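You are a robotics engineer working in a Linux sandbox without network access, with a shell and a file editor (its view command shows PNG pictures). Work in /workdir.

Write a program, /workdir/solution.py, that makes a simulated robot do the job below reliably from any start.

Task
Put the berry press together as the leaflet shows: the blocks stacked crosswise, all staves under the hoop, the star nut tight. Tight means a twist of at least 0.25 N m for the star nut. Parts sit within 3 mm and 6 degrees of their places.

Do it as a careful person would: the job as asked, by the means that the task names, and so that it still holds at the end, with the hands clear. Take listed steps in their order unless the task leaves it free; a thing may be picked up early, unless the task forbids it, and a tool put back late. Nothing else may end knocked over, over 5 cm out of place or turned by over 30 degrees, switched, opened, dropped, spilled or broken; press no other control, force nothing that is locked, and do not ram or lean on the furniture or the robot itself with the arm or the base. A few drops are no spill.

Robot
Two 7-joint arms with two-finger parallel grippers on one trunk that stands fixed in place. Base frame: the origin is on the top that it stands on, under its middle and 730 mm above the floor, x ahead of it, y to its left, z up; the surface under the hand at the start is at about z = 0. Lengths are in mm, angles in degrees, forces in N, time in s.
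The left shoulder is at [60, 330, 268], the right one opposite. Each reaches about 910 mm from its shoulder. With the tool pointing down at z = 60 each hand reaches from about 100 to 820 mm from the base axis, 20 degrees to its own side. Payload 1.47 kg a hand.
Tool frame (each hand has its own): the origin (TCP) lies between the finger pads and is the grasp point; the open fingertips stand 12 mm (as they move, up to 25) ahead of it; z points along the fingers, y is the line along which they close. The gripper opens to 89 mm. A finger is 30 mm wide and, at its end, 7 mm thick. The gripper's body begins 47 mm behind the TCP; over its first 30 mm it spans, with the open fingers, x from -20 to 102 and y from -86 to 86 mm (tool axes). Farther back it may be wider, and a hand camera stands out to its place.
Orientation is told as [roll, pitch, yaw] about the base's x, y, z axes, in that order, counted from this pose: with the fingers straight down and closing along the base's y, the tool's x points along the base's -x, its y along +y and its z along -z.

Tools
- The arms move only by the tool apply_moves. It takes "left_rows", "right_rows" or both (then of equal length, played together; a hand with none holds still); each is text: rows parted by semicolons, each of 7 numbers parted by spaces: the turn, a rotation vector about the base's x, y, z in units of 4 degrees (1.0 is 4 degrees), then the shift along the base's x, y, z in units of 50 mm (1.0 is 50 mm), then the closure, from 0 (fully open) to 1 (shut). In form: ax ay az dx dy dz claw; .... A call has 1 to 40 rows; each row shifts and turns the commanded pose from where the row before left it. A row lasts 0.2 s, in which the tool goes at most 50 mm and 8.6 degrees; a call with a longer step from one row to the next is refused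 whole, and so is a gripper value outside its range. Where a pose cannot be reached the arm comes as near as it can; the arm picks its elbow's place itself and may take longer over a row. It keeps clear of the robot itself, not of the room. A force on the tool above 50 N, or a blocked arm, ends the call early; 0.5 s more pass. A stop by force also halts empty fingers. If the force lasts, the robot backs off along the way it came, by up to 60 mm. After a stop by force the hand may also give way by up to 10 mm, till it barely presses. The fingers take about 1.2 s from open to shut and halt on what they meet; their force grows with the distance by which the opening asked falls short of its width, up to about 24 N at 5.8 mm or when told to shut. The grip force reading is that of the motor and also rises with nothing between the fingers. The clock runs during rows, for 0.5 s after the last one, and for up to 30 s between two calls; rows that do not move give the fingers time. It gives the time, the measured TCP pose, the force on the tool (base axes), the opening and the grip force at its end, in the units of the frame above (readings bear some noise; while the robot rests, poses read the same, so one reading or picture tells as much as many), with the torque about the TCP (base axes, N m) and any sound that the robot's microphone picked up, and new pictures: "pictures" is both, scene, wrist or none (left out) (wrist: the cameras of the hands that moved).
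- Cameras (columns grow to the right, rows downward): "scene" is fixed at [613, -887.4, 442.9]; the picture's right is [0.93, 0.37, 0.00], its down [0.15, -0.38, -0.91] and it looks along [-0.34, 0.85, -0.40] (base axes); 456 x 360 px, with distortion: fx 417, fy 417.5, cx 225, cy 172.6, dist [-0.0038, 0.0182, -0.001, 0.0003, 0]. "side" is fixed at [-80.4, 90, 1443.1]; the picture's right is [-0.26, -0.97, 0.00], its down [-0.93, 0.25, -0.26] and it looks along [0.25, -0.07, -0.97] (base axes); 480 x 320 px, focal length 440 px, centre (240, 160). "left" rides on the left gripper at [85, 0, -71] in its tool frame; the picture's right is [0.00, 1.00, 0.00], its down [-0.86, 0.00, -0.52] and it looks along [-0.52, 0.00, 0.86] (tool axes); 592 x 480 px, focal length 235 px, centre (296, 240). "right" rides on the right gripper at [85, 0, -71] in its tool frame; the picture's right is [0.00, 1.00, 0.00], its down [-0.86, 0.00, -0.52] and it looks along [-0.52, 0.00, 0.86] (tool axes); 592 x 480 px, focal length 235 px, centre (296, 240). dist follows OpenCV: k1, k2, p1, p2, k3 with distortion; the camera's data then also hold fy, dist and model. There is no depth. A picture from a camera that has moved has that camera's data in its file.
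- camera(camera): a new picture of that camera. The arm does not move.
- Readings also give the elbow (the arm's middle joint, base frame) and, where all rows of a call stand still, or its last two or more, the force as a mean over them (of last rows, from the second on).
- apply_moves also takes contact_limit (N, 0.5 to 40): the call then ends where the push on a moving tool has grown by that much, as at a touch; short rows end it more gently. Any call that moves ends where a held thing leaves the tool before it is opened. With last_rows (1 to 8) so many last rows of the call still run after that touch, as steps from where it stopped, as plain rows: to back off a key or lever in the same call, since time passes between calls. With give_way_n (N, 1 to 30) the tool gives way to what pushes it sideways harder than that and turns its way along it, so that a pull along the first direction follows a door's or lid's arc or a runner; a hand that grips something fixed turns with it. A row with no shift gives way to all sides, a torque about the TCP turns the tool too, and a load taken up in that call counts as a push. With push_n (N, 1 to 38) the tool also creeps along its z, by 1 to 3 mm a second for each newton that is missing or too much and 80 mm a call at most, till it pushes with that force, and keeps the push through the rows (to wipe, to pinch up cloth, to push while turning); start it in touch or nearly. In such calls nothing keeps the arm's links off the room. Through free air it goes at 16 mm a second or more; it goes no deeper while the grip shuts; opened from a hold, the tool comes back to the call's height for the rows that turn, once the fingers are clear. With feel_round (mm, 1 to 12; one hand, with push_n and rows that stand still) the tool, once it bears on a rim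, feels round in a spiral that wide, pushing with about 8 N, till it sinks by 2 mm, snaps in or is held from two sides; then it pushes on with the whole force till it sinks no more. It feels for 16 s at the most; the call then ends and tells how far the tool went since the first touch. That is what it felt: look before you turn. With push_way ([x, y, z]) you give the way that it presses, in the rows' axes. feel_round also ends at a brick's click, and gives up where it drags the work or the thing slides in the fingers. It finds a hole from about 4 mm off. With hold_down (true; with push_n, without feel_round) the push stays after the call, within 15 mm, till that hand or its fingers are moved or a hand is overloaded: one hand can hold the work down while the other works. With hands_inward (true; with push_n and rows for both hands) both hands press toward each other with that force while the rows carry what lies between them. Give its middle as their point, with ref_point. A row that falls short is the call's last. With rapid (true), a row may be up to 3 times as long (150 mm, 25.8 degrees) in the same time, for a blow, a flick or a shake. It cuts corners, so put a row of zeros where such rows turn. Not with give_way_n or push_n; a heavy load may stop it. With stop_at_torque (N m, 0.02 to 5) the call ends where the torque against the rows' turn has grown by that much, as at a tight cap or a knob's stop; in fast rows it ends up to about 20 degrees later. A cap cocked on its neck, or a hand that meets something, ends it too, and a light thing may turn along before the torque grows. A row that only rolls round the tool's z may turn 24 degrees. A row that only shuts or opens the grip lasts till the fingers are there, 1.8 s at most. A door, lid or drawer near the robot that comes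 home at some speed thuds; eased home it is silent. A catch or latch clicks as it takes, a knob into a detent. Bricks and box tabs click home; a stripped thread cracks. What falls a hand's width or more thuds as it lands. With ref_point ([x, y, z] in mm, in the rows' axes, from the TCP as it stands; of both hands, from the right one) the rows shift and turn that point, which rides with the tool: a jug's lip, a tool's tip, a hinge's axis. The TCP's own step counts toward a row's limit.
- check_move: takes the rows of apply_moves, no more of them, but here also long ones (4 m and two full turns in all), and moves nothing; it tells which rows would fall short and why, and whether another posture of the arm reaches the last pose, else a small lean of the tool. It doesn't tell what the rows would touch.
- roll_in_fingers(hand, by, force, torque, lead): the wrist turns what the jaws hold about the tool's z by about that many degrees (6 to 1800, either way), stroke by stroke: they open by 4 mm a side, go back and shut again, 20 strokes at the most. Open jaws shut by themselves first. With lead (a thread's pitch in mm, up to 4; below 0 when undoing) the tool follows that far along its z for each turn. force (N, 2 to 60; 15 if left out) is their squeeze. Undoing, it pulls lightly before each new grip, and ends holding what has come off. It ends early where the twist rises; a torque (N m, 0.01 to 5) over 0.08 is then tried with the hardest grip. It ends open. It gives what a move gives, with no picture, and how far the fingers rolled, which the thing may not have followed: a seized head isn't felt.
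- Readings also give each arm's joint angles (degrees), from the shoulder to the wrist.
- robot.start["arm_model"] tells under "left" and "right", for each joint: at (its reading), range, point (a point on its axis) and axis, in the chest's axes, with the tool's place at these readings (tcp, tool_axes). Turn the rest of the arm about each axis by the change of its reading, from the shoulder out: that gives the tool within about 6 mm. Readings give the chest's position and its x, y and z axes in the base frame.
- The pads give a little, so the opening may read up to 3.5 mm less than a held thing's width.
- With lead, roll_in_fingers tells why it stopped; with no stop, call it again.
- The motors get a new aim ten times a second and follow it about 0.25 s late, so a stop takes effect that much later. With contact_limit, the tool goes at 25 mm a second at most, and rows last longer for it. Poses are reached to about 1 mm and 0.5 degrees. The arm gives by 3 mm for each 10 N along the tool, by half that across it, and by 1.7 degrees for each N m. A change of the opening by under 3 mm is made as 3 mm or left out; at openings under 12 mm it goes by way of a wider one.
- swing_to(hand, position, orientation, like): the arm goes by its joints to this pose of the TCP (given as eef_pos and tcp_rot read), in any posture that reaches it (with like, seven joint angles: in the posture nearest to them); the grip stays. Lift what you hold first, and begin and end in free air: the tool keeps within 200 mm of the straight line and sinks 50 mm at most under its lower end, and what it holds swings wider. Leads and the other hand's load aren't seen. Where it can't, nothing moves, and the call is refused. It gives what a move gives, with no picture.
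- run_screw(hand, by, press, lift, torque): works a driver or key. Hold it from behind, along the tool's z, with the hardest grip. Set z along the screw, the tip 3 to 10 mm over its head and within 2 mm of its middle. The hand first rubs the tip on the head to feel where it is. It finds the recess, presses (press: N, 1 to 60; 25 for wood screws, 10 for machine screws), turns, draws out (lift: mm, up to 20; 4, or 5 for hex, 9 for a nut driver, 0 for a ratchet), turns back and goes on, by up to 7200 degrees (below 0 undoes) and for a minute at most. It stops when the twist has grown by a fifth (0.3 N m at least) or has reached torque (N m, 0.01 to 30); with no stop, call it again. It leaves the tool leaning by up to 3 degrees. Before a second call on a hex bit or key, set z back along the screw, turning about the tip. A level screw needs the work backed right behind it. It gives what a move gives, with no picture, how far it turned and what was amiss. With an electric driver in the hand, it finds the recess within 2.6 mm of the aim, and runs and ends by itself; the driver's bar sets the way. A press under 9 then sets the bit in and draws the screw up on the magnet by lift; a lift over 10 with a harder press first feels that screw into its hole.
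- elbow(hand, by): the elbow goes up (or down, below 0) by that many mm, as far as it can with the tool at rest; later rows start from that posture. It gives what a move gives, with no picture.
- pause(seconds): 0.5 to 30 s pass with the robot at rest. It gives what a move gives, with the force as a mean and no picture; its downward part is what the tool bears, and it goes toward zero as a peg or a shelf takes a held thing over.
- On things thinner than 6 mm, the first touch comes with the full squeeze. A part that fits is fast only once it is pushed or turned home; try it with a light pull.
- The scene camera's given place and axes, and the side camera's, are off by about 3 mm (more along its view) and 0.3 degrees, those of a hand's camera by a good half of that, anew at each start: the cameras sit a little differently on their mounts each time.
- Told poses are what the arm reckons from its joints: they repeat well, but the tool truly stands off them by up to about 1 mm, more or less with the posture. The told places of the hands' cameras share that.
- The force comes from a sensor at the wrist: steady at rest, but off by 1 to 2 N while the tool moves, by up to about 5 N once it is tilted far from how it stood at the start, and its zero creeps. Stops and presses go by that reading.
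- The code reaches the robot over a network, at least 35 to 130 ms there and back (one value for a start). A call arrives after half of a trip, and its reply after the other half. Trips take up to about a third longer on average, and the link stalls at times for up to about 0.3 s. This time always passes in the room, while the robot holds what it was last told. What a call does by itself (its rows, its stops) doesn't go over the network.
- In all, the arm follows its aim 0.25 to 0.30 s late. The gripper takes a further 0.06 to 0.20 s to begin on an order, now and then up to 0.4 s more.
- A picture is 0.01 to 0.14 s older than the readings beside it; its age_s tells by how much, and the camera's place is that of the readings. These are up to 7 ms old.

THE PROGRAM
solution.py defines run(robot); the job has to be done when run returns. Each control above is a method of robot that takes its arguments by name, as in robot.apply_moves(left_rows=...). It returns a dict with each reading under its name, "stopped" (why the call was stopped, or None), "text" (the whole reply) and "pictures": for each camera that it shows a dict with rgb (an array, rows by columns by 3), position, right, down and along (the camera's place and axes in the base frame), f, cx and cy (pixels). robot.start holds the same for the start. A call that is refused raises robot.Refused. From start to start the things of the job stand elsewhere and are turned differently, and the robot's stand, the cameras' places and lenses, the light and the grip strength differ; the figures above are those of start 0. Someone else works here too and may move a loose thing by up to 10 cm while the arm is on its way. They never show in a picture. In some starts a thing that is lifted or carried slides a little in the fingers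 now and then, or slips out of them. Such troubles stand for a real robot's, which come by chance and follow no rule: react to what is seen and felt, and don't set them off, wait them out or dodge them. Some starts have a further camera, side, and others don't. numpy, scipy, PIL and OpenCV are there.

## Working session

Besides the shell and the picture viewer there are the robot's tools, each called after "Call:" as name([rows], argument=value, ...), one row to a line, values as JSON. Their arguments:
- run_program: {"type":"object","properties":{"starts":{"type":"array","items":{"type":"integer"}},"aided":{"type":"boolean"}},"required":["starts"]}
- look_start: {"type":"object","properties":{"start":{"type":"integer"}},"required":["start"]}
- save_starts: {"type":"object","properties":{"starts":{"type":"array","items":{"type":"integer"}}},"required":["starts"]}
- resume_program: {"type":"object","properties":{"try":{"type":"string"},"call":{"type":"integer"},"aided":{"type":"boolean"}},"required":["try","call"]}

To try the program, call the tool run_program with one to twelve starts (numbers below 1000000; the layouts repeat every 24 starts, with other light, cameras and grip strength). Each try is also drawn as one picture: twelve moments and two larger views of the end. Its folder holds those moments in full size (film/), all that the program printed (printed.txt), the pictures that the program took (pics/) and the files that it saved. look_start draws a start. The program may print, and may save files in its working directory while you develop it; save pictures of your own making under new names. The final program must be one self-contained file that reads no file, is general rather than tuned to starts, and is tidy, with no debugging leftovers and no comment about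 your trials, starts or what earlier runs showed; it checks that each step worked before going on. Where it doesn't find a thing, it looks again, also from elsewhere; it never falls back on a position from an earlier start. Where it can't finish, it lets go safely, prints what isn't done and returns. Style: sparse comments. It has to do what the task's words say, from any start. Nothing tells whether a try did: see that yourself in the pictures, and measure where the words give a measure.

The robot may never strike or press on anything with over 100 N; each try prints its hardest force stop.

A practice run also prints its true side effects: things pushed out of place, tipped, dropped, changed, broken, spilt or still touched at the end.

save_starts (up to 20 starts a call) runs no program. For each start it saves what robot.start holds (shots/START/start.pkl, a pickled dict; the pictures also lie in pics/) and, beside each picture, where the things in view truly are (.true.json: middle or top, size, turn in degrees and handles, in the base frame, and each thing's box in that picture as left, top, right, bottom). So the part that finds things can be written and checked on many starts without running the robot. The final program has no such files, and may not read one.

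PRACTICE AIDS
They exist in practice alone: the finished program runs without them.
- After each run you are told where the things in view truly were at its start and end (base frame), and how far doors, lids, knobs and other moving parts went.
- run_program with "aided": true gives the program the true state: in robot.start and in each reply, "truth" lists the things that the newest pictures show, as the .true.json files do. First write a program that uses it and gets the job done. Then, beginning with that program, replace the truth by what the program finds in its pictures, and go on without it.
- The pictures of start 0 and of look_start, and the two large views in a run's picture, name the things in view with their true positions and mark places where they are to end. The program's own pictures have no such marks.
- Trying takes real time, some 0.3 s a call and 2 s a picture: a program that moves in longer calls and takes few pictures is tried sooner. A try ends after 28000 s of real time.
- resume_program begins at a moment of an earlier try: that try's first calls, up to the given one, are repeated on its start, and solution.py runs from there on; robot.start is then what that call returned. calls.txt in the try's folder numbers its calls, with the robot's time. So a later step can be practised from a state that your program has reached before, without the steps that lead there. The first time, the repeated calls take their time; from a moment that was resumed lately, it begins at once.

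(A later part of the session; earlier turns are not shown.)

```bash
cd /workdir && cat src/a_base.py src/b_arm.py src/h_pilot.py
```

```text
"""Assembles the berry press as its leaflet shows, guided by the hand cameras and the wrist force."""
import collections
import contextlib
import functools
import itertools

import cv2
import numpy as np
from scipy.spatial import cKDTree
from scipy.spatial.transform import Rotation

HANDS = ('left', 'right')
EX, EY, EZ = np.eye(3)
DOWN = np.diag([-1.0, 1.0, -1.0])


class Trouble(Exception):
    """A step did not work out."""


class Lost(Trouble):
    """Things are not where, or as, they were thought to be."""

    def __init__(self, things):
        names = ', '.join(thing.shape.name for thing in things)
        super().__init__(f'could not make out or take hold of: {names or "a part"}')
        self.things = things


# ---------------------------------------------------------------- geometry

def vec(*values):
    return np.array(values, float)


def norm(v):
    return np.linalg.norm(v, axis=-1)


def unit(v):
    return v / (norm(v)[..., None] + 1e-12)


def turn(axis, degrees):
    return Rotation.from_rotvec(unit(np.asarray(axis, float)) * np.radians(degrees)).as_matrix()


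def rotvec(R):
    return Rotation.from_matrix(R).as_rotvec(degrees=True)


def from_rotvec(degrees):
    return Rotation.from_rotvec(degrees, degrees=True).as_matrix()


def angle(a, b):
    return np.degrees(np.arccos(np.clip(unit(a) @ unit(b), -1, 1)))


def heading(v):
    return np.degrees(np.arctan2(v[1], v[0]))


def polar(radius, degrees, z=0.0):
    a = np.radians(degrees)
    return np.stack(np.broadcast_arrays(radius * np.cos(a), radius * np.sin(a), z), -1)


class Pose:
    def __init__(self, t=(0, 0, 0), R=np.eye(3)):
        self.t = np.array(t, float)
        self.R = np.array(R, float)

    def __call__(self, points):
        return np.asarray(points, float) @ self.R.T + self.t

    def __matmul__(self, other):
        return Pose(self(other.t), self.R @ other.R)

    def local(self, points):
        return (np.asarray(points, float) - self.t) @ self.R

    def inv(self):
        return Pose(-self.t @ self.R, self.R.T)

    def shifted(self, by):
        return Pose(self.t + by, self.R)

    def turned(self, R, about):
        return Pose(about + R @ (self.t - about), R @ self.R)

    def toward(self, other, share):
        step = from_rotvec(rotvec(other.R @ self.R.T) * share)
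        return Pose(self.t + (other.t - self.t) * share, step @ self.R)

    def gap(self, other):
        return norm(other.t - self.t), norm(rotvec(other.R @ self.R.T))


def flat(x, y, z, yaw=0.0):
    return Pose((x, y, z), turn(EZ, yaw))


def hand_down(yaw, pitch=0.0):
    return turn(EZ, yaw) @ turn(EY, pitch) @ DOWN


def box_distance(points, half):
    d = np.abs(points) - half
    return norm(np.maximum(d, 0)) + np.minimum(d.max(-1), 0)
# ---------------------------------------------------------------- arms

FULL_OPENING = 89.0
LINK_RADIUS, SELF_GAP = 55.0, 58.0
SPHERE = np.concatenate([polar(np.cos(a), np.arange(0, 360, 24), np.sin(a)) for a in np.linspace(-1.2, 1.2, 7)])
CAMERA = vec(85, 0, -71)


def reach(opening):
    """How far the fingertips stand ahead of the TCP."""
    return np.sqrt(55.0 ** 2 - (opening / 2 - 9) ** 2) - 30


def hand_at(tip, R, opening):
    return Pose(tip - R[:, 2] * reach(opening), R)


class Chain:
    """Kinematics of one arm, for many postures at once."""

    def __init__(self, start, name):
        model = start['arm_model'][name]
        chest = Pose(start['chest position'], np.transpose(start['chest axes']))
        self.home = vec(*model['at'])
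        self.limits = np.array(model['range'], float)
        self.points = chest(model['point'])
        self.axes = unit(np.array(model['axis'], float) @ chest.R.T)
        self.skew = np.cross(np.eye(3), self.axes[:, None, :])
        tool_axes = Rotation.from_matrix(chest.R @ np.transpose(model['tool_axes'])).as_matrix()
        self.tool = Pose(chest(model['tcp']), tool_axes)

    def forward(self, joints):
        a = np.radians(joints - self.home)[..., None, None]
        turns = np.eye(3) + np.sin(a) * self.skew + (1 - np.cos(a)) * (self.skew @ self.skew)
        R, t = np.tile(np.eye(3), (len(joints), 1, 1)), np.zeros((len(joints), 3))
        points, axes = np.empty((2, len(joints), 7, 3))
        for i in range(7):
            points[:, i], axes[:, i] = R @ self.points[i] + t, R @ self.axes[i]
            R = R @ turns[:, i]
            t = points[:, i] - R @ self.points[i]
        return R @ self.tool.t + t, R @ self.tool.R, points, axes

    def pose(self, joints):
        t, R, _, _ = self.forward(joints[None])
        return Pose(t[0], R[0])

    def solve(self, poses, seed=None, margin=4.0):
        """Elbow-up postures for these tool poses, a margin off the joints' ends, and whether each is reached."""
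        goal_t, goal_R = np.array([p.t for p in poses]), np.array([p.R for p in poses])
        if seed is None:
            joints = np.tile(vec(0, -10, 0, 115, 0, 70, 0), (len(poses), 1))
            to_wrist = goal_t - 200 * goal_R[:, :, 2] - self.points[0]
            for i, wanted in ((0, to_wrist), (6, goal_R[:, :, 0] + 0.5 * goal_R[:, :, 2])):
                t, R, _, axes = self.forward(joints)
                now = R[:, :, 0] if i else t - self.points[0]
                joints[:, i] += np.sign(axes[:, i, 2]) * (heading(wanted.T) - heading(now.T))
                joints[:, i] = (joints[:, i] + 180) % 360 - 180
        else:
            joints = np.broadcast_to(seed, (len(poses), 7)).astype(float)
        for step in range(40):
            t, R, points, axes = self.forward(joints)
            error = np.c_[(goal_t - t) / 300, np.radians(rotvec(goal_R @ R.transpose(0, 2, 1)))]
            J = np.concatenate([np.cross(axes, t[:, None] - points) / 300, axes], 2)
            unwinding = joints[:, 6:] * np.sum(J[:, 6] * error, 1, keepdims=True) < 0
            J[:, 6] *= unwinding | (np.abs(joints[:, 6:]) < self.limits[6, 1] - margin - 1)
            inverse = J @ np.linalg.inv(J.transpose(0, 2, 1) @ J + 3e-4 * np.eye(6))
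            change = np.degrees(inverse @ error[..., None])
            if seed is None and step < 25:
                wish = -joints * vec(0, 0, 0.5, 0, 0.1, 0, 0)
                change += (np.eye(7) - inverse @ J.transpose(0, 2, 1)) @ wish[..., None]
            size = np.abs(change).max(1)
            joints += change[..., 0] * np.minimum(1, 20 / (size + 1e-9))
            joints = np.clip(joints, self.limits[:, 0] + margin, self.limits[:, 1] - margin)
            if size.max() < 0.02:
                break
        return joints, norm(error) < 0.004


def links(points):
    """Middles of the balls that fill an arm, from the shoulder out."""
    joints = points[:, [1, 2, 3, 5, 6]]
    return np.hstack([np.linspace(joints[:, k], joints[:, k + 1], n, axis=1) for k, n in enumerate((8, 2, 9, 3))])


class Arm:
    def __init__(self, robot, name):
        self.robot, self.name = robot, name
        self.side = 1 if name == 'left' else -1
        self.chain, self.mount = Chain(robot.start, name), Mount()
        self.claw, self.width = 0.0, 0.0
        self.load = self.hold = self.taken = None
        self.shunned = []
        self.home = Pose((270, 470 * self.side, 350), hand_down(-80 * self.side))
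        self.home_joints = self.chain.solve([self.home])[0][0]
        balls = links(self.chain.forward(self.home_joints[None])[2])[0]
        balls = np.r_[balls, balls[:1] - np.outer((40, 80, 120), EZ)]
        self.home_skin = np.r_[(balls[:, None] + (LINK_RADIUS + SELF_GAP) * SPHERE).reshape(-1, 3),
                               self.home(hand_corners(FULL_OPENING).reshape(-1, 3))]
        self.read(robot.start)
        self.aim = self.pose

    def read(self, reply):
        def value(key):
            return np.array(reply[f'{self.name}_{key}'], float)

        turned = Rotation.from_euler('xyz', value('tcp_rot'), degrees=True).as_matrix()
        self.pose = Pose(value('eef_pos'), turned @ DOWN)
        self.joints, self.opening = value('joint angles'), float(value('opening'))
        self.force, self.stopped = value('wrist_force'), reply.get('stopped')
        if self.load:
            self.load.pose = self.pose @ self.hold
        return reply

    @property
    def carried(self):
        return self.hold(self.load.shape.skin) if self.load else np.empty((0, 3))

    @property
    def empty(self):
        return self.opening < self.width - 5

    @contextlib.contextmanager
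    def trying(self, hand):
        """A hand pose that leads to trouble is not planned again."""
        try:
            yield
        except Trouble:
            if not (self.load and self.empty):
                self.shunned.append(hand)
            raise

    def shuns(self, hand):
        return any(np.less(hand.gap(bad), (11, 20)).all() for bad in self.shunned)

    def rows(self, poses):
        steps = [np.r_[rotvec(b.R @ a.R.T) / 4, (b.t - a.t) / 50, self.claw] for a, b in zip(poses, poses[1:])]
        return {f'{self.name}_rows': ';'.join(' '.join(f'{v:.5f}' for v in step) for step in steps)}

    def move(self, *path, pace=30.0, rest=0, **options):
        """Goes straight through these poses, at so many mm a row; true if nothing stopped the arm."""
        poses = [self.aim]
        for goal, step in zip(path, np.broadcast_to(pace, len(path))):
            start = poses[-1]
            distance, degrees = start.gap(goal)
            count = int(max(1, np.ceil(distance / step), np.ceil(degrees / min(8, 1 + step / 4))))
            poses += [start.toward(goal, (k + 1) / count) for k in range(count)]
        poses += poses[-1:] * rest
        for first in range(0, len(poses) - 1, 40):
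            part = poses[first:first + 41]
            self.read(self.robot.apply_moves(**self.rows(part), **options))
            self.aim = self.pose if 'push_n' in options else part[-1]
            if self.stopped:
                passed = [a.toward(b, share) for a, b in zip(part, part[1:]) for share in np.linspace(0, 1, 11)]
                nearest = min(passed, key=lambda pose: sum(pose.gap(self.pose)))
                self.aim = nearest if nearest.gap(self.pose)[0] < 4 else self.pose
                return False
        return True

    def shift(self, by, **options):
        return self.move(self.aim.shifted(by), **options)

    def go(self, *path, **options):
        """A move through free air that has to arrive."""
        if not self.move(*path, **options) or max(self.pose.gap(path[-1])) > 3:
            self.aim = self.pose
            raise Trouble(f'the {self.name} hand did not get through')

    def reaches(self, *path):
        return 'every row is in reach' in self.robot.check_move(**self.rows([self.aim, *path]))['text']

    def set_opening(self, opening):
        """The fingers go there with the next move."""
        self.claw = float(np.clip(1 - opening / FULL_OPENING, 0, 1))

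    def grip(self, opening):
        self.set_opening(opening)
        self.move(rest=1)

    def swing(self, pose, joints):
        angles = Rotation.from_matrix(pose.R @ DOWN).as_euler('xyz', degrees=True)
        try:
            self.read(self.robot.swing_to(hand=self.name, position=pose.t.tolist(), orientation=angles.tolist(),
                                          like=joints.tolist()))
        except self.robot.Refused:
            return False
        self.aim = pose
        if self.stopped or max(self.pose.gap(pose)) > 4:
            self.aim = self.pose
            raise Trouble(f'the {self.name} arm was stopped on its way')
        return True

    def roll(self, by, **options):
        self.read(self.robot.roll_in_fingers(hand=self.name, by=by, force=20, **options))
        self.aim = self.pose
        self.set_opening(self.opening)

    def look(self):
        picture = self.robot.camera(camera=self.name)['pictures'][self.name]
        return View(picture, self.mount, self.pose, self.opening)
# ---------------------------------------------------------------- getting about

class Pilot:
    """Takes one arm at a time through free air, while the other waits out of the way."""

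    DETOURS = vec((0, 0, 0), (0, 0, 50), (0, 0, 110), (-70, 0, 50), (70, 0, 50), (-70, 0, 130), (0, 0, 180))

    def __init__(self, planner):
        self.planner = planner

    @staticmethod
    def rise(arm):
        top = raised(arm.aim, arm.carried)
        if top.t[2] > arm.aim.t[2] + 8:
            arm.go(top)

    def park(self, arm):
        self.rise(arm)
        if not self.swing(arm, arm.home, arm.home_joints):
            raise Trouble(f'no clear way back for the {arm.name} arm')

    def make_way(self, arm):
        for other in self.planner.arms:
            if other is not arm:
                self.park(other)
        self.rise(arm)

    def fly(self, arm, pose, joints):
        self.make_way(arm)
        if not self.swing(arm, pose, joints, 1):
            self.park(arm)
            if not self.swing(arm, pose, joints, 2):
                raise Trouble(f'no clear way for the {arm.name} arm')

    def visit(self, arm, pose):
        """Takes the empty hand to a pose in whatever posture; false if that is out of reach."""
        self.make_way(arm)
        points = self.planner.space(arm).points
        path = [arm.aim.toward(pose, share) for share in np.linspace(0.1, 0.9, 9)]
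        if all(hand_gap(points, step, FULL_OPENING) > 20 for step in path) and arm.reaches(pose):
            if not arm.move(pose, pace=40):
                raise Trouble(f'the {arm.name} hand was stopped on its way')
            if max(arm.pose.gap(pose)) < 2:
                return True
        (joints,), (reached,) = arm.chain.solve([pose])
        return reached and self.swing(arm, pose, joints, 2)

    @staticmethod
    def clearance(space, start, end, slack=0.0):
        """The room to spare when the joints turn evenly from one posture to the other; less is asked near the ends."""
        arm = space.arm
        joints = np.linspace(start, end, 4 + int(np.abs(end - start).max() / 4))
        t, R, _, _ = arm.chain.forward(joints)
        skin = np.r_[hand_corners(arm.opening).reshape(-1, 3), arm.carried[::15]] @ R.transpose(0, 2, 1) + t[:, None]
        room = space.tall.query(skin, distance_upper_bound=80)[0].min(1)
        for k in np.flatnonzero(room < 80):
            room[k] = min(room[k], hand_gap(space.tall.data, Pose(t[k], R[k]), arm.opening))
        gaps = np.array([np.minimum(room, 30), space.link_gap(joints), skin[..., 2].min(1)])
        travel = norm(skin[:, None] - skin[[0, -1]]).max(2)
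        near_ends = (gaps[:, None, [0, -1]] - 4 + travel / 12).min(2)
        return (gaps - np.minimum(near_ends, vec(28, 20, CRUISE - 15)[:, None] - slack)).min()

    def swing(self, arm, pose, joints, depth=3):
        """Goes there by the joints, with detours where needed; false if no way is found."""
        if max(arm.pose.gap(pose)) < 2:
            return True
        space = self.planner.space(arm, [arm.load])
        if self.clearance(space, arm.joints, joints, 0 if depth else 15) >= 0 and arm.swing(pose, joints):
            return True
        middle = (arm.joints + joints) / 2
        poses = [arm.chain.pose(middle).shifted(by) for by in self.DETOURS]
        vias = [(min(self.clearance(space, arm.joints, via), self.clearance(space, via, joints), 0), via_pose, via)
                for via_pose, via, reached in zip(poses, *arm.chain.solve(poses, middle)) if reached]
        if not depth or not vias:
            return False
        _, via_pose, via = max(vias, key=lambda rated: rated[0])
        return self.swing(arm, via_pose, via, depth - 1) and self.swing(arm, pose, joints, depth - 1)
```

```bash
cd /workdir && cat src/j_job.py
```

```text
# ---------------------------------------------------------------- the job

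PATIENCE, MOST_SEARCHES = 30, 12
TIGHT, PITCH = 0.45, 1.75
PECKS = np.r_[[vec(0, 0, 0)], polar(1.4, (0, 180, 90, 270)), polar(2.8, (0, 180)),
              polar(2, (45, 135, 225, 315)), polar(2.8, (90, 270))]


class Job:
    def __init__(self, robot):
        self.robot, self.scene = robot, Scene()
        self.arms = [Arm(robot, name) for name in HANDS]
        self.planner = Planner(self.arms, self.scene)
        self.pilot = Pilot(self.planner)
        self.watch = Watch(self.arms, self.scene, self.pilot)
        self.doubts, self.searches = [], collections.Counter()
        self.tries, self.tight = 0, False

    def work(self):
        self.watch.survey()
        attempts = collections.Counter()
        while self.scene.undone():
            progress = self.scene.progress
            attempts[progress] += 1
            if attempts[progress] > PATIENCE or self.searches[progress] > MOST_SEARCHES:
                raise Trouble(f'no headway with the {self.scene.undone()[0].name}')
            try:
                self.recover()
                if self.scene.undone():
                    self.step(self.scene.undone()[0])
            except Lost as lost:
                self.doubts.append(lost.things)
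            except Trouble:
                pass

    def let_go(self):
        """Puts down what is still held and takes the hands away."""
        for arm in self.arms:
            for self.tries in range(1, 5):
                with contextlib.suppress(Trouble):
                    if arm.load and not arm.empty:
                        self.put(arm, self.planner.put_down(arm, []))
        for arm in self.arms:
            with contextlib.suppress(Trouble):
                self.pilot.park(arm)

    def recover(self):
        """Notes what has slipped out of a hand, and finds what is no longer where it was."""
        for arm in self.arms:
            if arm.load:
                arm.grip(0)
                if arm.empty:
                    self.doubts.append([arm.load])
                    self.scene.things.remove(arm.load)
                    arm.load = None
        if self.doubts and not any(arm.load for arm in self.arms):
            first = self.searches[self.scene.progress] % len(ROUNDS)
            self.searches[self.scene.progress] += 1
            places = [thing.middle for things in self.doubts for thing in things]
            self.watch.find_missing(ROUNDS[first:] + ROUNDS[:first], places)
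            self.doubts.clear()

    def step(self, stage):
        for arm in self.arms:
            if arm.load:
                self.tries += 1
                all_clear = not self.doubts and not self.scene.intruders(arm.load)
                wanted = all_clear and arm.load.shape is stage.shape and self.tries < 4
                return self.put(arm, self.planner.put_down(arm, self.scene.goals(stage) if wanted else []))
        move, self.tries = self.plan(stage), 0
        self.approach(move)
        if isinstance(move, Shove):
            return self.shove(move)
        if isinstance(move, Drag):
            return self.drag(move)
        if stage.shape is NUT and norm(self.scene.press.pose.local(move.thing.pose.t) - NUT_ON_TIP * EZ) < 6:
            return self.run_down(move.arm, move.thing, stage.seats[0])
        self.pick(move)
        self.put(move.arm, move.put)

    def plan(self, stage):
        scene, planner = self.scene, self.planner
        things = [thing for thing in scene.all(stage.shape) if not thing.seat]
        if not things:
            raise Lost([])
        intruders = scene.intruders()
        for margin in (3, 1, -1):
            if intruders:
                move = planner.clear_press(intruders, stage, margin)
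            else:
                move = planner.next_move(things, scene.goals(stage), margin)
            if move:
                return move
        for arm in self.arms:
            arm.shunned.clear()
        raise Lost(intruders or things)

    def approach(self, move):
        """Brings the fingers down by the thing, after a close look at it."""
        arm, thing, way = move.arm, move.thing, move.pick
        thing.pose = way.pose
        self.pilot.make_way(arm)
        arm.grip(way.opening)
        with arm.trying(way.hand):
            self.pilot.fly(arm, way.top, way.joints)
            if not arm.reaches(backed_off(way.hand), way.hand):
                raise Trouble(f'the {thing.shape.name} is out of reach this way')
        views = [arm.look()]
        self.watch.confirm(arm, views[0])
        with arm.trying(way.hand):
            arm.go(backed_off(way.hand), contact_limit=8)
            views.append(arm.look())
            self.watch.refine(thing, views)
            hand = thing.pose @ way.grasp.pose
            if self.planner.space(arm, [thing]).gap(hand, way.grasp.width, way.opening) < min(0, way.gap - 1):
                raise Trouble(f'no room for the fingers at the {thing.shape.name}')
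            arm.move(backed_off(hand, 35), backed_off(hand, 10), hand, pace=(5, 5, 2.5), contact_limit=4)
            if arm.pose.gap(hand)[0] > 3:
                raise Lost([thing])

    def shove(self, move):
        arm, thing = move.arm, move.thing
        thing.pose, thing.moves = thing.pose.shifted(move.by - 4 * unit(move.by)), thing.moves + 1
        arm.shift(move.by, pace=4, contact_limit=6)
        back = arm.aim.shifted(-3 * unit(move.by))
        arm.go(back, backed_off(back), pace=(3, 10))
        self.check(arm, thing, None)

    def drag(self, move):
        """Slides the thing along under the fingertips, which go farther as they slip on it."""
        arm, thing, goal = move.arm, move.thing, move.goal
        arm.shift(-9 * EZ, pace=1.3, contact_limit=3)
        start = flat(*thing.pose.t, heading(thing.pose.R[:, 0]))
        end, hold = Pose((*goal.t[:2], start.t[2]), goal.R), start.inv() @ arm.aim
        arm.move(*(start.toward(end, share) @ hold for share in np.linspace(0, 3, 13)), pace=2, push_n=4)
        thing.pose, thing.level = start.toward(end, 0.7), True
        arm.move(backed_off(arm.aim), pace=8)
        arm.aim = arm.pose
        self.watch.audit(self.watch.press_views(arm))

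    @staticmethod
    def pick(move):
        arm, thing, way = move.arm, move.thing, move.pick
        with arm.trying(way.hand):
            arm.grip(0)
            if not -5 < arm.opening - way.grasp.width < 3:
                arm.grip(way.opening)
                raise Lost([thing])
        arm.load, arm.hold, arm.width, arm.taken = thing, arm.pose.inv() @ thing.pose, arm.opening, way
        arm.hold.t[1] = way.grasp.pose.inv().t[1]
        thing.seat, thing.moves = None, thing.moves + 1
        near = backed_off(arm.aim)
        arm.go(backed_off(arm.aim, 24), near, raised(near, arm.carried), pace=(6, 15, 25))

    def put(self, arm, way):
        thing, stage, seat = arm.load, ASIDE, None
        if isinstance(way.pose, Goal):
            stage, seat = way.pose.stage, way.pose.seat
        screwed = seat and thing.shape is NUT
        way = wound_back(arm, way) if screwed else way
        with arm.trying(way.hand):
            self.pilot.fly(arm, way.top, way.joints)
            if not arm.reaches(way.hand):
                raise Trouble(f'the {thing.shape.name} cannot be put down this way')
        target = self.line_up(arm, way, stage)
        self.lower(arm, target, stage)
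        if seat and not stage.guided:
            self.trim(arm, target)
        if screwed:
            self.start_thread(arm)
            self.run_down(arm, thing, seat)
        else:
            self.release(arm, way, target)
            self.check(arm, thing, seat)

    def line_up(self, arm, way, stage):
        """Brings the load over its place by sight, and gives the pose that it is to have there."""
        thing, target = arm.load, way.pose.shifted(-EZ * stage.drop)
        in_press = self.scene.press.pose.inv() @ target
        space = self.planner.space(arm, [thing])
        for look in range(4):
            view = arm.look()
            self.watch.follow_load(arm, view)
            if stage is not ASIDE:
                target = self.watch.refine_press([view]) @ in_press
            elif not look and not self.doubts:
                self.watch.confirm(arm, view)
            hand = target @ arm.hold.inv()
            lowest = hand.shifted(EZ * stage.drop)
            if max(lowest.gap(way.hand)) > 2.5:
                if min(space.gap(lowest, way.grasp.width, way.opening), space.ground_gap(lowest, way.grasp.width)) < 0:
                    raise Trouble(f'the {thing.shape.name} has slid in the fingers')
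            hover = hand.shifted(EZ * stage.hover)
            error = max(arm.aim.gap(hover))
            if error > 0.3 and not arm.move(hover, contact_limit=8):
                if stage is ASIDE and arm.pose.gap(hover)[0] < 15 * (1 + self.tries):
                    break
                self.doubts.append([thing] + [self.scene.press] * (stage is not ASIDE))
                raise Trouble(f'the {thing.shape.name} has met something too early')
            if error < 2:
                break
        return target

    def lower(self, arm, target, stage):
        """Feels the load down into its place, trying all round where it catches on an edge."""
        tare, start = arm.force, arm.aim
        floor = start.t[2] - (arm.load.pose.t[2] - target.t[2]) - 25
        touches = []
        for peck in PECKS @ turn(EZ, heading(start.R[:, 0])).T:
            if touches:
                places = arm.aim.t, start.t + peck
                arm.go(*(Pose((*place[:2], max(touches) + 2.5), start.R) for place in places), pace=3)
            for _ in range(4):
                self.touch_down(arm, floor, 7 if touches and stage.guided else 3.5)
                side = (arm.force - tare) * (1, 1, 0)
                if norm(side) > 1.5:
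                    arm.shift(unit(side) * min(1.5, norm(side) / 5))
                if arm.load.pose.t[2] - target.t[2] < stage.drop:
                    return
                touches.append(arm.pose.t[2])
                if touches[-1] > min(touches[:-1], default=np.inf) - 1 and norm(side) < 1.5:
                    break
            if not stage.guided:
                return
        self.doubts.append([self.scene.press, arm.load])
        raise Trouble(f'the {arm.load.shape.name} does not go in')

    @staticmethod
    def touch_down(arm, floor, force=3.5):
        arm.shift(EZ * (floor - arm.aim.t[2]), pace=1.3, contact_limit=force)
        if arm.empty:
            raise Trouble(f'the {arm.load.shape.name} has slipped out')

    def trim(self, arm, target):
        """Sets the load down anew as long as the hand has come down beside its aim."""
        for _ in range(3):
            error = (target.t - arm.load.pose.t) * (1, 1, 0)
            if norm(error) < 0.8:
                return
            arm.move(arm.aim.shifted(2 * EZ), arm.aim.shifted(2 * EZ + 0.8 * error), pace=2, contact_limit=5)
            self.touch_down(arm, arm.aim.t[2] - 8)

    @staticmethod
    def release(arm, way, target):
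        thing, arm.load = arm.load, None
        thing.pose, thing.level = Pose((*thing.pose.t[:2], target.t[2]), target.R), True
        arm.grip(way.opening)
        arm.go(backed_off(arm.aim, 24), backed_off(arm.aim), pace=(6, 13))

    def check(self, arm, thing, seat):
        """Looks how the thing has come to lie; from all round, if it is not plainly in its seat."""
        views, released = [arm.look()], thing.pose
        if self.watch.review(thing, views) and thing.level:
            if not seat or np.less(misfit(thing, self.watch.refine_press(views) @ seat), GOOD_FIT).all():
                thing.seat = seat
                return
        thing.pose, thing.level = released, True
        if seat:
            self.watch.audit(self.watch.press_views(arm))
        if not seat or not self.watch.complete():
            raise Lost([thing])

    @staticmethod
    def start_thread(arm):
        """Turns the nut under a light push, and pulls to feel that it has caught."""
        quarters = [arm.aim.turned(turn(EZ, -by), arm.load.pose.t) for by in (90, 180, 270)]
        arm.move(*quarters, push_n=4, stop_at_torque=0.3)
        held_at = arm.pose.t[2]
        arm.shift(EZ * 5, pace=1, contact_limit=4)
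        if arm.empty or arm.pose.t[2] > held_at + 3:
            raise Trouble('the star nut did not take the thread')

    def run_down(self, arm, nut, seat):
        """Screws the nut down and makes sure that it has come to bear."""
        home = self.scene.press.pose @ seat
        arm.load, nut.pose, nut.seat = None, home, seat
        for _ in range(3):
            for _ in range(6):
                arm.roll(900, torque=TIGHT, lead=PITCH)
                if 'rose to the torque' in (arm.stopped or '') or 'shut on nothing' in (arm.stopped or ''):
                    break
            tight, grip = 'rose to the torque' in (arm.stopped or ''), arm.aim
            excess = self.feel_top(arm, home.t[2] + NUT_HEIGHT)
            if excess < -10:
                nut.seat = None
                raise Lost([nut])
            self.tight = tight and excess < 4
            if self.tight:
                return
            arm.grip(70)
            arm.go(grip, pace=3, contact_limit=8)
            if tight:
                arm.roll(-360, torque=2 * TIGHT, lead=-PITCH)
        arm.go(backed_off(arm.aim), pace=8)

    @staticmethod
    def feel_top(arm, height):
        """Touches what is under the hand with shut fingers, and tells how far that stands above a height."""
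        arm.go(backed_off(arm.aim), pace=8)
        above = arm.aim
        arm.grip(0)
        arm.shift(EZ * (height - 12 + reach(0) - above.t[2]), pace=1.3, contact_limit=3)
        excess = arm.pose.t[2] - reach(0) - height
        arm.go(above, pace=8)
        return excess


def wound_back(arm, way):
    """The same way with the wrist turned back, so that it has nearly a whole turn ahead."""
    sense = np.sign(arm.chain.forward(way.joints[None])[3][0, 6, 2])
    back = 150 - sense * way.joints[6]
    spin = turn(EZ, back), way.pose.t
    wound = Way(way.pose.turned(*spin), way.grasp, way.cost)
    wound.opening, wound.top = way.opening, way.top.turned(*spin)
    wound.joints = way.joints + sense * back * np.eye(7)[6]
    return wound


ASIDE = Stage('aside', None, [], 12, 0, guided=False)


def run(robot):
    job = Job(robot)
    try:
        job.work()
    except Trouble as trouble:
        print(f'Stopped: {trouble}.')
    job.let_go()
    undone = [stage.name for stage in job.scene.undone()] + ['tightening the star nut'] * (not job.tight)
    print('Not done: ' + ', '.join(undone) if undone else 'The press is put together and the star nut is tight.')
```

```bash
cd /workdir && cat src/f_plan.py
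```

```text
# ---------------------------------------------------------------- grasps

class Grasp:
    """The hand's pose in a thing's frame. A final grasp may also set the thing into the press."""

    def __init__(self, pose, width, cost=0.0, final=True):
        self.pose, self.width, self.cost, self.final = pose, width, cost, final


def pinches(anchor, closing, tilts, depth, width, cost=0.0, final=True, down=-EZ):
    """Grasps with the fingertips so deep past the anchor, leaning by each tilt."""
    for tilt in tilts:
        approach = turn(closing, tilt) @ down
        R = np.c_[np.cross(closing, approach), closing, approach]
        yield Grasp(hand_at(vec(*anchor) + depth * approach, R, width), width, cost, final)


def both_ways(*values):
    return sorted({sign * value for value in values for sign in (1, -1)})


def stave_grasps():
    yield from pinches((0, 0, 39), EY, [0], 11, 12)
    yield from pinches((0, 0, 39), EY, both_ways(12, 24), 11, 12, 2)
    for z, cost in ((28, 2), (12, 3), (40, 5)):
        yield from pinches((0, 0, z), EY, both_ways(30, 45, 60, 90), 4, 12, cost, False)
        yield from pinches((0, 0, z), EX, both_ways(0, 15, 30, 45), 4, 31, cost, False)
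        for tilt in both_ways(30, 45, 60, 90):
            above = (13.5 * np.cos(np.radians(tilt)) - 3.5) * np.sign(tilt)
            yield from pinches((0, -above, z), EX, [tilt], 0, 31, cost + 1, False)


def block_grasps():
    for depth, cost in ((3, 0), (-2, 1.5)):
        yield from pinches((0, 0, 0), EX, both_ways(0, 15, 30, 45, 60), depth, 74, cost)
        for x in both_ways(0, 12, 24):
            yield from pinches((x, 0, 0), EY, both_ways(0, 15, 30, 45), depth, 22, cost + (x / 9) ** 2, abs(x) < 20)
    for x, side in itertools.product(both_ways(0, 20), (1, -1)):
        yield from pinches((x, 0, 0), EZ, both_ways(0, 20, 40), -1, 26, 2, False, side * EY)
        yield from pinches((x, -9 * side, 0), EZ, both_ways(40), 0, 26, 6, False, side * EY)


def plate_grasps():
    for side, closing in itertools.product((1, -1), (EY, -EY)):
        yield from pinches((28 * side, 25, 10), closing, [0], 0, 48.3)
        yield from pinches((28 * side, 25, 11.4), closing, [12 * side * closing[1]], 0, 48.3, 9)
        yield from pinches((0, 25.5, 10), closing, [20 * side], 0, 50, 1, False)


def plate_shoves():
    """A finger's corner set into the notch, or shut fingers set by the rim, each with the way that it pushes."""
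    for closing, anchor in itertools.product((EY, -EY), ((0, 33.5, 29.6), (0, 37, 31.6))):
        for grasp in pinches(anchor, closing, (45, -45), 15, 54, anchor[1] / 2):
            yield grasp, 35 * EY
    for a, side, (tilt, radius) in itertools.product((25, 90, 155), (1, -1), ((0, 71), (30, 77), (45, 85))):
        for grasp in pinches(polar(radius, a, 10), polar(side, a - 90), [side * tilt], 0, 0):
            yield grasp, polar(-45, a)


def nut_grasps():
    yield from pinches((0, 0, 32), EY, [0], 0, 44)
    for closing, width in ((EY, 44), (EX, 49.5)):
        yield from pinches((0, 0, 38), closing, both_ways(20, 30, 45, 60, 90), 9, width, 2, False)


def spins(step):
    return [Pose(R=turn(EZ, yaw)) for yaw in range(0, 360, step)]


def flips(height):
    return [Pose(), Pose(height * EZ, turn(EY, 180))]


GRASPS = {STRAINER: [*pinches((-2.6, 0, 12), EY, [30], 0, 21), *pinches((2.6, 0, 12), EY, [-30], 0, 21, 3)],
          DISC: [*pinches((0, 0, 2.5), EY, [0], 0, 58),
                 *pinches((-6, 0, 7), EY, [20], 0, 58, 3), *pinches((6, 0, 7), EY, [-20], 0, 58, 3)],
          HOOP: [*pinches((0, 66, 2), EY, [0], 0, 23), *pinches((0, 66, 2), -EY, [0], 0, 23)],
          PLATE: [*plate_grasps()], BLOCK: [*block_grasps()], STAVE: [*stave_grasps()], NUT: [*nut_grasps()]}
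SHOVES = {PLATE: [*plate_shoves()]}
DRAGS = {PLATE: [*pinches((0, 32, 19), EX, [0], 0, 0), *pinches((0, 32, 19), -EX, [0], 0, 0)]}
ROUND = (STRAINER, DISC, HOOP, NUT)
SPINS = {STRAINER: spins(15), PLATE: spins(360), BLOCK: spins(180), DISC: spins(15),
         STAVE: spins(180), HOOP: spins(12), NUT: spins(60)}
FLIPS = {PLATE: flips(16), BLOCK: flips(0), DISC: flips(10), STAVE: flips(0)}


def twins(thing):
    """All the poses in which the thing looks as it does."""
    return [thing.pose @ flip @ spin for flip in FLIPS.get(thing.shape, [Pose()]) for spin in SPINS[thing.shape]]


def misfit(thing, seat):
    """How far the thing is from a seat, in mm and in degrees."""
    pose = min(twins(thing), key=lambda twin: twin.gap(seat)[1])
    distance = norm(pose(thing.shape.middle) - seat(thing.shape.middle))
    return distance, angle(pose.R[:, 2], seat.R[:, 2]) if thing.shape in ROUND else pose.gap(seat)[1]


# ---------------------------------------------------------------- planning

NEAR, CRUISE = 50.0, 168.0
STEEPEST, STEEPEST_IN_PRESS = 63.0, 35.0


def backed_off(hand, by=NEAR):
    """The hand drawn back as steeply as the thing between its fingers allows."""
    return hand.shifted(by * unit(EZ - hand.R[:, 1] * hand.R[2, 1]))


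def raised(hand, carried=np.empty((0, 3))):
    """The hand lifted until it, and the points that it carries, pass over everything on the mat."""
    lowest = hand(np.r_[hand_corners(20).reshape(-1, 3), carried])[:, 2].min()
    return hand.shifted(EZ * max(0, CRUISE - lowest))


def hand_gap(points, hand, opening, offsets=np.zeros((1, 3))):
    """The least distance between the points and the hand, when that is shifted by each of the offsets."""
    middles, halves = hand_boxes(opening)
    points = points[norm(points[:, :2] - hand(vec(20, 0, -70))[:2]) < 170]
    local = hand.local(points - offsets[:, None]).reshape(-1, 3)
    low, high = (middles - halves).min(0) - 30, (middles + halves).max(0) + 30
    local = local[((local > low) & (local < high)).all(1)].astype(np.float32)
    gaps = [30.0]
    for middle, half in zip(middles.astype(np.float32), halves.astype(np.float32)):
        near = local[np.abs(local[:, 2] - middle[2]) < half[2] + min(gaps)]
        gaps.append(box_distance(near - middle, half).min(initial=30))
    return min(gaps)


def steepest(pose):
    return STEEPEST_IN_PRESS if isinstance(pose, Goal) else STEEPEST


def crowding(gap, margin):
    return 25 * max(0, 1 - gap / (6 + 2 * margin)) ** 2


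class Way:
    """A way down to a hand pose that has been checked for room."""

    def __init__(self, pose, grasp, cost):
        self.pose, self.grasp, self.cost = pose, grasp, cost
        self.hand = pose @ grasp.pose
        self.opening = self.gap = self.top = self.joints = None


class Move:
    def __init__(self, arm, thing, pick, put):
        self.arm, self.thing, self.pick, self.put = arm, thing, pick, put
        self.cost = pick.cost + pick.grasp.cost + put.cost


class Shove:
    def __init__(self, arm, thing, pick, by):
        self.arm, self.thing, self.pick, self.by = arm, thing, pick, by


class Drag:
    def __init__(self, arm, thing, pick, goal):
        self.arm, self.thing, self.pick, self.goal = arm, thing, pick, goal


class Space:
    """What one arm has to keep clear of."""

    def __init__(self, arm, points, scene):
        self.arm, self.points, self.scene = arm, points, scene

    def tall(self):
        return cKDTree(self.points[self.points[:, 2] > 100])

    def ground_gap(self, hand, width):
        tip = reach(width)
        rounded = (-15, 4), (-12, 0), (0, 0), (12, 0), (15, 4)
        ends = [(x, side * (width / 2 + 3), tip - back) for x, back in rounded for side in (-1, 1)]
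        points = hand(np.r_[ends, hand_corners(width)[2:].reshape(-1, 3)])
        return (points[:, 2] - self.scene.ground(points)).min()

    def gap(self, hand, width, opening):
        """The room round the open hand on its way down, and round the fingers as they close."""
        near = backed_off(hand)
        rise = np.arange(0, raised(near).t[2] - near.t[2] + 25, 25)
        offsets = np.r_[np.linspace(0, near.t - hand.t, 4, endpoint=False), near.t - hand.t + np.outer(rise, EZ)]
        return min(hand_gap(self.points, hand, opening, offsets), hand_gap(self.points, hand, width))

    def link_gap(self, joints):
        return self.tall.query(links(self.arm.chain.forward(joints)[2])[:, -8:])[0].min(1) - LINK_RADIUS

    def ways(self, poses, grasp, shape):
        """Those ways to these poses of a thing in which the hand points down enough."""
        ways = []
        for pose in poses:
            R = pose.R @ grasp.pose.R
            tilt = angle(R[:, 2], -EZ)
            if tilt < steepest(pose) and abs(R[2, 1]) < 0.45:
                way = Way(pose, grasp, tilt / 15 + (tilt / 50) ** 4 + 3 * max(0, -R[2, 0]) + 10 * abs(R[2, 1]))
                if self.ground_gap(way.hand, grasp.width) > 1.2 and not self.arm.shuns(way.hand):
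                    way.top = raised(backed_off(way.hand), grasp.pose.local(shape.skin))
                    ways.append(way)
        return ways

    def within_reach(self, ways):
        if not ways:
            return []
        high, high_ok = self.arm.chain.solve([way.top for way in ways])
        low, low_ok = self.arm.chain.solve([way.hand for way in ways], high, 0)
        gaps = self.link_gap(low)
        for way, joints, strain, gap in zip(ways, high, np.maximum(strains(high), strains(low)), gaps):
            from_column = norm((way.hand.t - self.arm.chain.points[0])[:2])
            way.joints = joints
            way.cost += strain + crowding(gap, 6) + 0.7 * max(0, 130 - from_column)
        ok = high_ok & low_ok & (gaps > 0) & (np.abs(high - low).max(1) < 70) & (low[:, 3] < 171)
        return sorted(itertools.compress(ways, ok), key=lambda way: way.cost)

    def clear(self, way, widenings, margin):
        """Chooses how far to open the fingers and adds the cost of that; false if there is no room."""
        best = np.inf
        for extra, cost in widenings:
            if cost < best:
                opening = min(FULL_OPENING, way.grasp.width + extra)
                gap = self.gap(way.hand, way.grasp.width, opening)
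                if gap >= margin and cost + crowding(gap, margin) < best:
                    best, way.opening, way.gap = cost + crowding(gap, margin), opening, gap
        way.cost += best
        return np.isfinite(best)


def strains(joints):
    """A cost for postures near a joint's end, at full stretch or with the wrist straight."""
    q = np.abs(joints)
    excess = np.c_[(q[:, 6] - 120) / 25, (q[:, 4] - 100) / 30, (q[:, 3] - 158) / 5,
                   (60 - q[:, 3]) / 12, (30 - joints[:, 5]) / 10]
    return np.sum(np.maximum(excess, 0) ** 2, 1) + q[:, 6] / 180 + q[:, 0] / 90


PICK_WIDENINGS = ((22, 0), (15, 1), (9, 5))
PUT_WIDENINGS = ((12, 0), (7, 1))


def best_put(space, shape, grasp, goals, margin):
    best = None
    for way in space.within_reach(space.ways(goals, grasp, shape)):
        if best and way.cost > best.cost - 1:
            break
        if space.clear(way, PUT_WIDENINGS, margin) and (not best or way.cost < best.cost):
            best = way
    return best


def best_move(space, thing, goals, grasps, margin, put_margin, limit):
    """The cheapest way for this arm to take the thing to one of the goals, if there is one under the limit."""
    poses, best, puts = twins(thing), None, {}
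    grasps = [grasp for grasp in grasps
              if any((goal.R @ grasp.pose.R)[2, 2] < -np.cos(np.radians(steepest(goal))) for goal in goals)]
    picks = [way for grasp in grasps for way in space.ways(poses, grasp, thing.shape)]
    for pick in sorted(space.within_reach(picks), key=lambda way: way.cost + way.grasp.cost):
        grasp = pick.grasp
        if pick.cost + grasp.cost + min((put.cost for put in puts.values() if put), default=0) > limit:
            break
        if puts.get(grasp, True) and space.clear(pick, PICK_WIDENINGS, margin) and pick.cost + grasp.cost < limit:
            if grasp not in puts:
                puts[grasp] = best_put(space, thing.shape, grasp, goals, put_margin)
            if puts[grasp] and pick.cost + grasp.cost + puts[grasp].cost < limit:
                best = Move(space.arm, thing, pick, puts[grasp])
                limit = best.cost - 0.5
    return best


def lying(R):
    """The nearest turn in which one of the thing's axes is upright."""
    k = np.abs(R[2]).argmax()
    axis = R[:, k] * np.sign(R[2, k])
    return turn(np.cross(axis, EZ), angle(axis, EZ)) @ R


def upright(thing):
    return max(twin.R[2, 2] for twin in twins(thing)) > 0.9


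def resting(shape, spot, R):
    """The poses in which a shape that is turned by R, and then about the vertical, rests on a spot."""
    lift = spot - R @ shape.middle
    lift[2] = spot[2] - (shape.skin @ R[2]).min()
    return [Pose(lift, R).turned(turn(EZ, yaw), spot) for yaw in range(0, 360, 30)]


class Planner:
    """Chooses the next thing to carry, and how."""

    def __init__(self, arms, scene):
        self.arms, self.scene = arms, scene

    def space(self, arm, without=()):
        other, = (a for a in self.arms if a is not arm)
        skins = [thing.skin for thing in self.scene.things if thing not in without]
        return Space(arm, np.concatenate(skins + [other.home_skin]), self.scene)

    def spots(self, thing):
        """Free places on the mat, the roomiest and nearest first."""
        grid = self.scene.mat.pose(vec(*itertools.product(range(-120, 131, 10), range(-380, 381, 10), [MAT])))
        others = [t for t in self.scene.things if t is not thing and t.shape is not UNDERLAY]
        taken = np.concatenate([t.skin for t in others] + [[t.middle for t in others]])
        room = cKDTree(taken[:, :2]).query(grid[:, :2])[0] - np.abs(thing.shape.skin[:, :2]).max()
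        liking = np.minimum(room, 65) - norm(grid - thing.middle) / 40
        liking[room < 10] = -np.inf
        spots = []
        while len(spots) < 6 and np.isfinite(liking.max()):
            spots.append(grid[liking.argmax()])
            liking[norm(grid - spots[-1]) < 100] = -np.inf
        return spots

    def covering(self, thing, without=()):
        """The loose things that lie over this one."""
        points = thing.pose(thing.shape.core)
        return [other for other in self.scene.parts if other is not thing and other not in without
                and hidden(points + 300 * EZ, points, [other]).any()]

    def cheapest(self, things, goals, grasps, margins, without=()):
        best = None
        for thing in things:
            if self.covering(thing, without):
                continue
            for arm in sorted(self.arms, key=lambda arm: -arm.side * thing.middle[1]):
                space = self.space(arm, [thing, *without])
                best = best_move(space, thing, goals, grasps, *margins, best.cost - 0.5 if best else np.inf) or best
            if best and best.cost < 7:
                break
        return best

    def to_seat(self, things, goals, margin, without=()):
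        grasps = [grasp for grasp in GRASPS[things[0].shape] if grasp.final]
        return self.cheapest(things, goals, grasps, (margin, 0.3), without)

    def aside(self, thing, margin, turns, goals=(), without=()):
        """A move to a free place; with goals, to one from which the thing can go on toward them."""
        for R in turns:
            for spot in self.spots(thing):
                poses = resting(thing.shape, spot, R)
                for _ in range(3):
                    move = self.cheapest([thing], poses, GRASPS[thing.shape], (margin, 3), without)
                    if not move:
                        break
                    if not goals or self.goes_on(thing, move.put.pose, goals, without):
                        return move
                    poses = [pose for pose in poses if pose.gap(move.put.pose)[1] > 40]
        return None

    def goes_on(self, thing, pose, goals, without):
        real, thing.pose = thing.pose, pose
        if upright(thing):
            move = self.to_seat([thing], goals, 3, without)
        else:
            move = self.aside(thing, 3, [np.eye(3)], (), without)
        thing.pose = real
        return move and move.cost < 25

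    @staticmethod
    def turns(thing):
        """The ways to put the thing down: upright, as it lies, or halfway round if it is upside down."""
        R = lying(thing.pose.R)
        if upright(thing):
            return [np.eye(3)]
        return [np.eye(3), turn(EY, 90) if R[2, 2] < -0.9 else R]

    def next_move(self, things, goals, margin):
        """A move to a seat, or else one that makes it possible."""
        move = self.to_seat(things, goals, margin)
        if move and move.cost < 16:
            return move
        for thing in sorted(things, key=lambda thing: -thing.skin[:, 2].max()):
            if not upright(thing) and thing.moves < 6:
                turning = self.aside(thing, margin, [np.eye(3)], goals)
                if turning and (not move or turning.cost < move.cost):
                    return turning
        for thing in things:
            move = move or thing.moves < 6 and (self.make_room(thing, goals, margin) or self.shove(thing, margin))
        return move

    def shove(self, thing, margin):
        """A push along the ground that frees a thing which cannot be taken where it lies."""
        shoves = []
        for arm, (grasp, by) in itertools.product(self.arms, SHOVES.get(thing.shape, ()) if upright(thing) else ()):
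            space = self.space(arm, [thing])
            for way in space.within_reach(space.ways(twins(thing), grasp, thing.shape)):
                step = way.pose.R @ by * (1, 1, 0)
                way.opening, way.gap = grasp.width, space.gap(way.hand, grasp.width, grasp.width)
                free = cKDTree(space.points[space.points[:, 2] > MAT + 1]).query(thing.skin + step)[0].min()
                if min(way.gap, free - 3, space.gap(way.hand.shifted(step), grasp.width, grasp.width)) >= margin:
                    way.cost += grasp.cost + crowding(way.gap, margin)
                    shoves.append(Shove(arm, thing, way, step))
        return min(shoves, key=lambda shove: shove.pick.cost, default=None)

    def make_room(self, thing, goals, margin, depth=2):
        """A move that puts the thing aside, or one of those that stand in the way of that."""
        move = self.aside(thing, margin, self.turns(thing), goals)
        if move or not depth:
            return move
        neighbours = sorted((t for t in self.scene.parts if t is not thing and not t.seat and t.moves < 4),
                            key=lambda t: norm(t.middle - thing.middle))[:5]
        for without in [[t] for t in neighbours] + [neighbours + self.covering(thing)]:
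            wanted = goals and self.to_seat([thing], goals, margin, without)
            wanted = wanted or self.aside(thing, margin, self.turns(thing), (), without)
            for blocker in self.blockers(wanted, margin) if wanted else ():
                move = self.make_room(blocker, (), margin, depth - 1)
                if move:
                    return move
        return None

    def blockers(self, move, margin):
        def in_the_way(thing):
            space = Space(move.arm, thing.skin, self.scene)
            return any(space.gap(way.hand, way.grasp.width, way.opening) < margin + 3 for way in (move.pick, move.put))

        loose = [thing for thing in self.scene.parts if thing is not move.thing and not thing.seat]
        return self.covering(move.thing) + [thing for thing in loose if in_the_way(thing)]

    def clear_press(self, intruders, stage, margin):
        """A move that takes a stray part in the press to its seat, or out."""
        goals = self.scene.goals(stage)
        for thing in intruders:
            move = thing.shape is stage.shape and (
                self.drag(thing, goals, margin) or len(intruders) == 1 and self.to_seat([thing], goals, margin))
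            move = move or self.aside(thing, margin, self.turns(thing))
            if move:
                return move
        return None

    def drag(self, thing, goals, margin):
        """A move that slides a part, which lies flat at the height of its seats, into the nearest of them."""
        pose, goal = min(itertools.product(twins(thing), goals), key=lambda pair: pair[0].gap(pair[1])[1])
        level = flat(*pose.t[:2], goal.t[2] - goal.stage.drop, heading(pose.R[:, 0]))
        if np.greater(level.gap(pose), (3.5, 5)).any() or self.covering(thing):
            return None
        drags = []
        for arm, grasp in itertools.product(self.arms, DRAGS.get(thing.shape, ())):
            space = self.space(arm, [thing])
            drags += [Drag(arm, thing, way, goal) for way in space.within_reach(space.ways([level], grasp, thing.shape))
                      if space.clear(way, [(0, 0)], margin - 2)]
        return min(drags, key=lambda drag: drag.pick.cost, default=None)

    def put_down(self, arm, goals):
        """A way to put the load down as it now sits in the fingers: at a goal, or aside, or back where it lay."""
        thing, space, taken = arm.load, self.space(arm, [arm.load]), arm.taken
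        grasp, hanging = Grasp(arm.hold.inv(), arm.width + 1), taken.hand @ arm.hold
        stances = (np.eye(3), 0), (lying(hanging.R), 0), (hanging.R, 6)
        places = [resting(thing.shape, spot + lift * EZ, R) for R, lift in stances for spot in self.spots(thing)]
        for poses in [goals] + places:
            way = best_put(space, thing.shape, grasp, poses, 0.3)
            if way:
                return way
        way = Way(hanging, grasp, 0)
        way.opening, way.top, way.joints = taken.opening, taken.top, taken.joints
        return way
```

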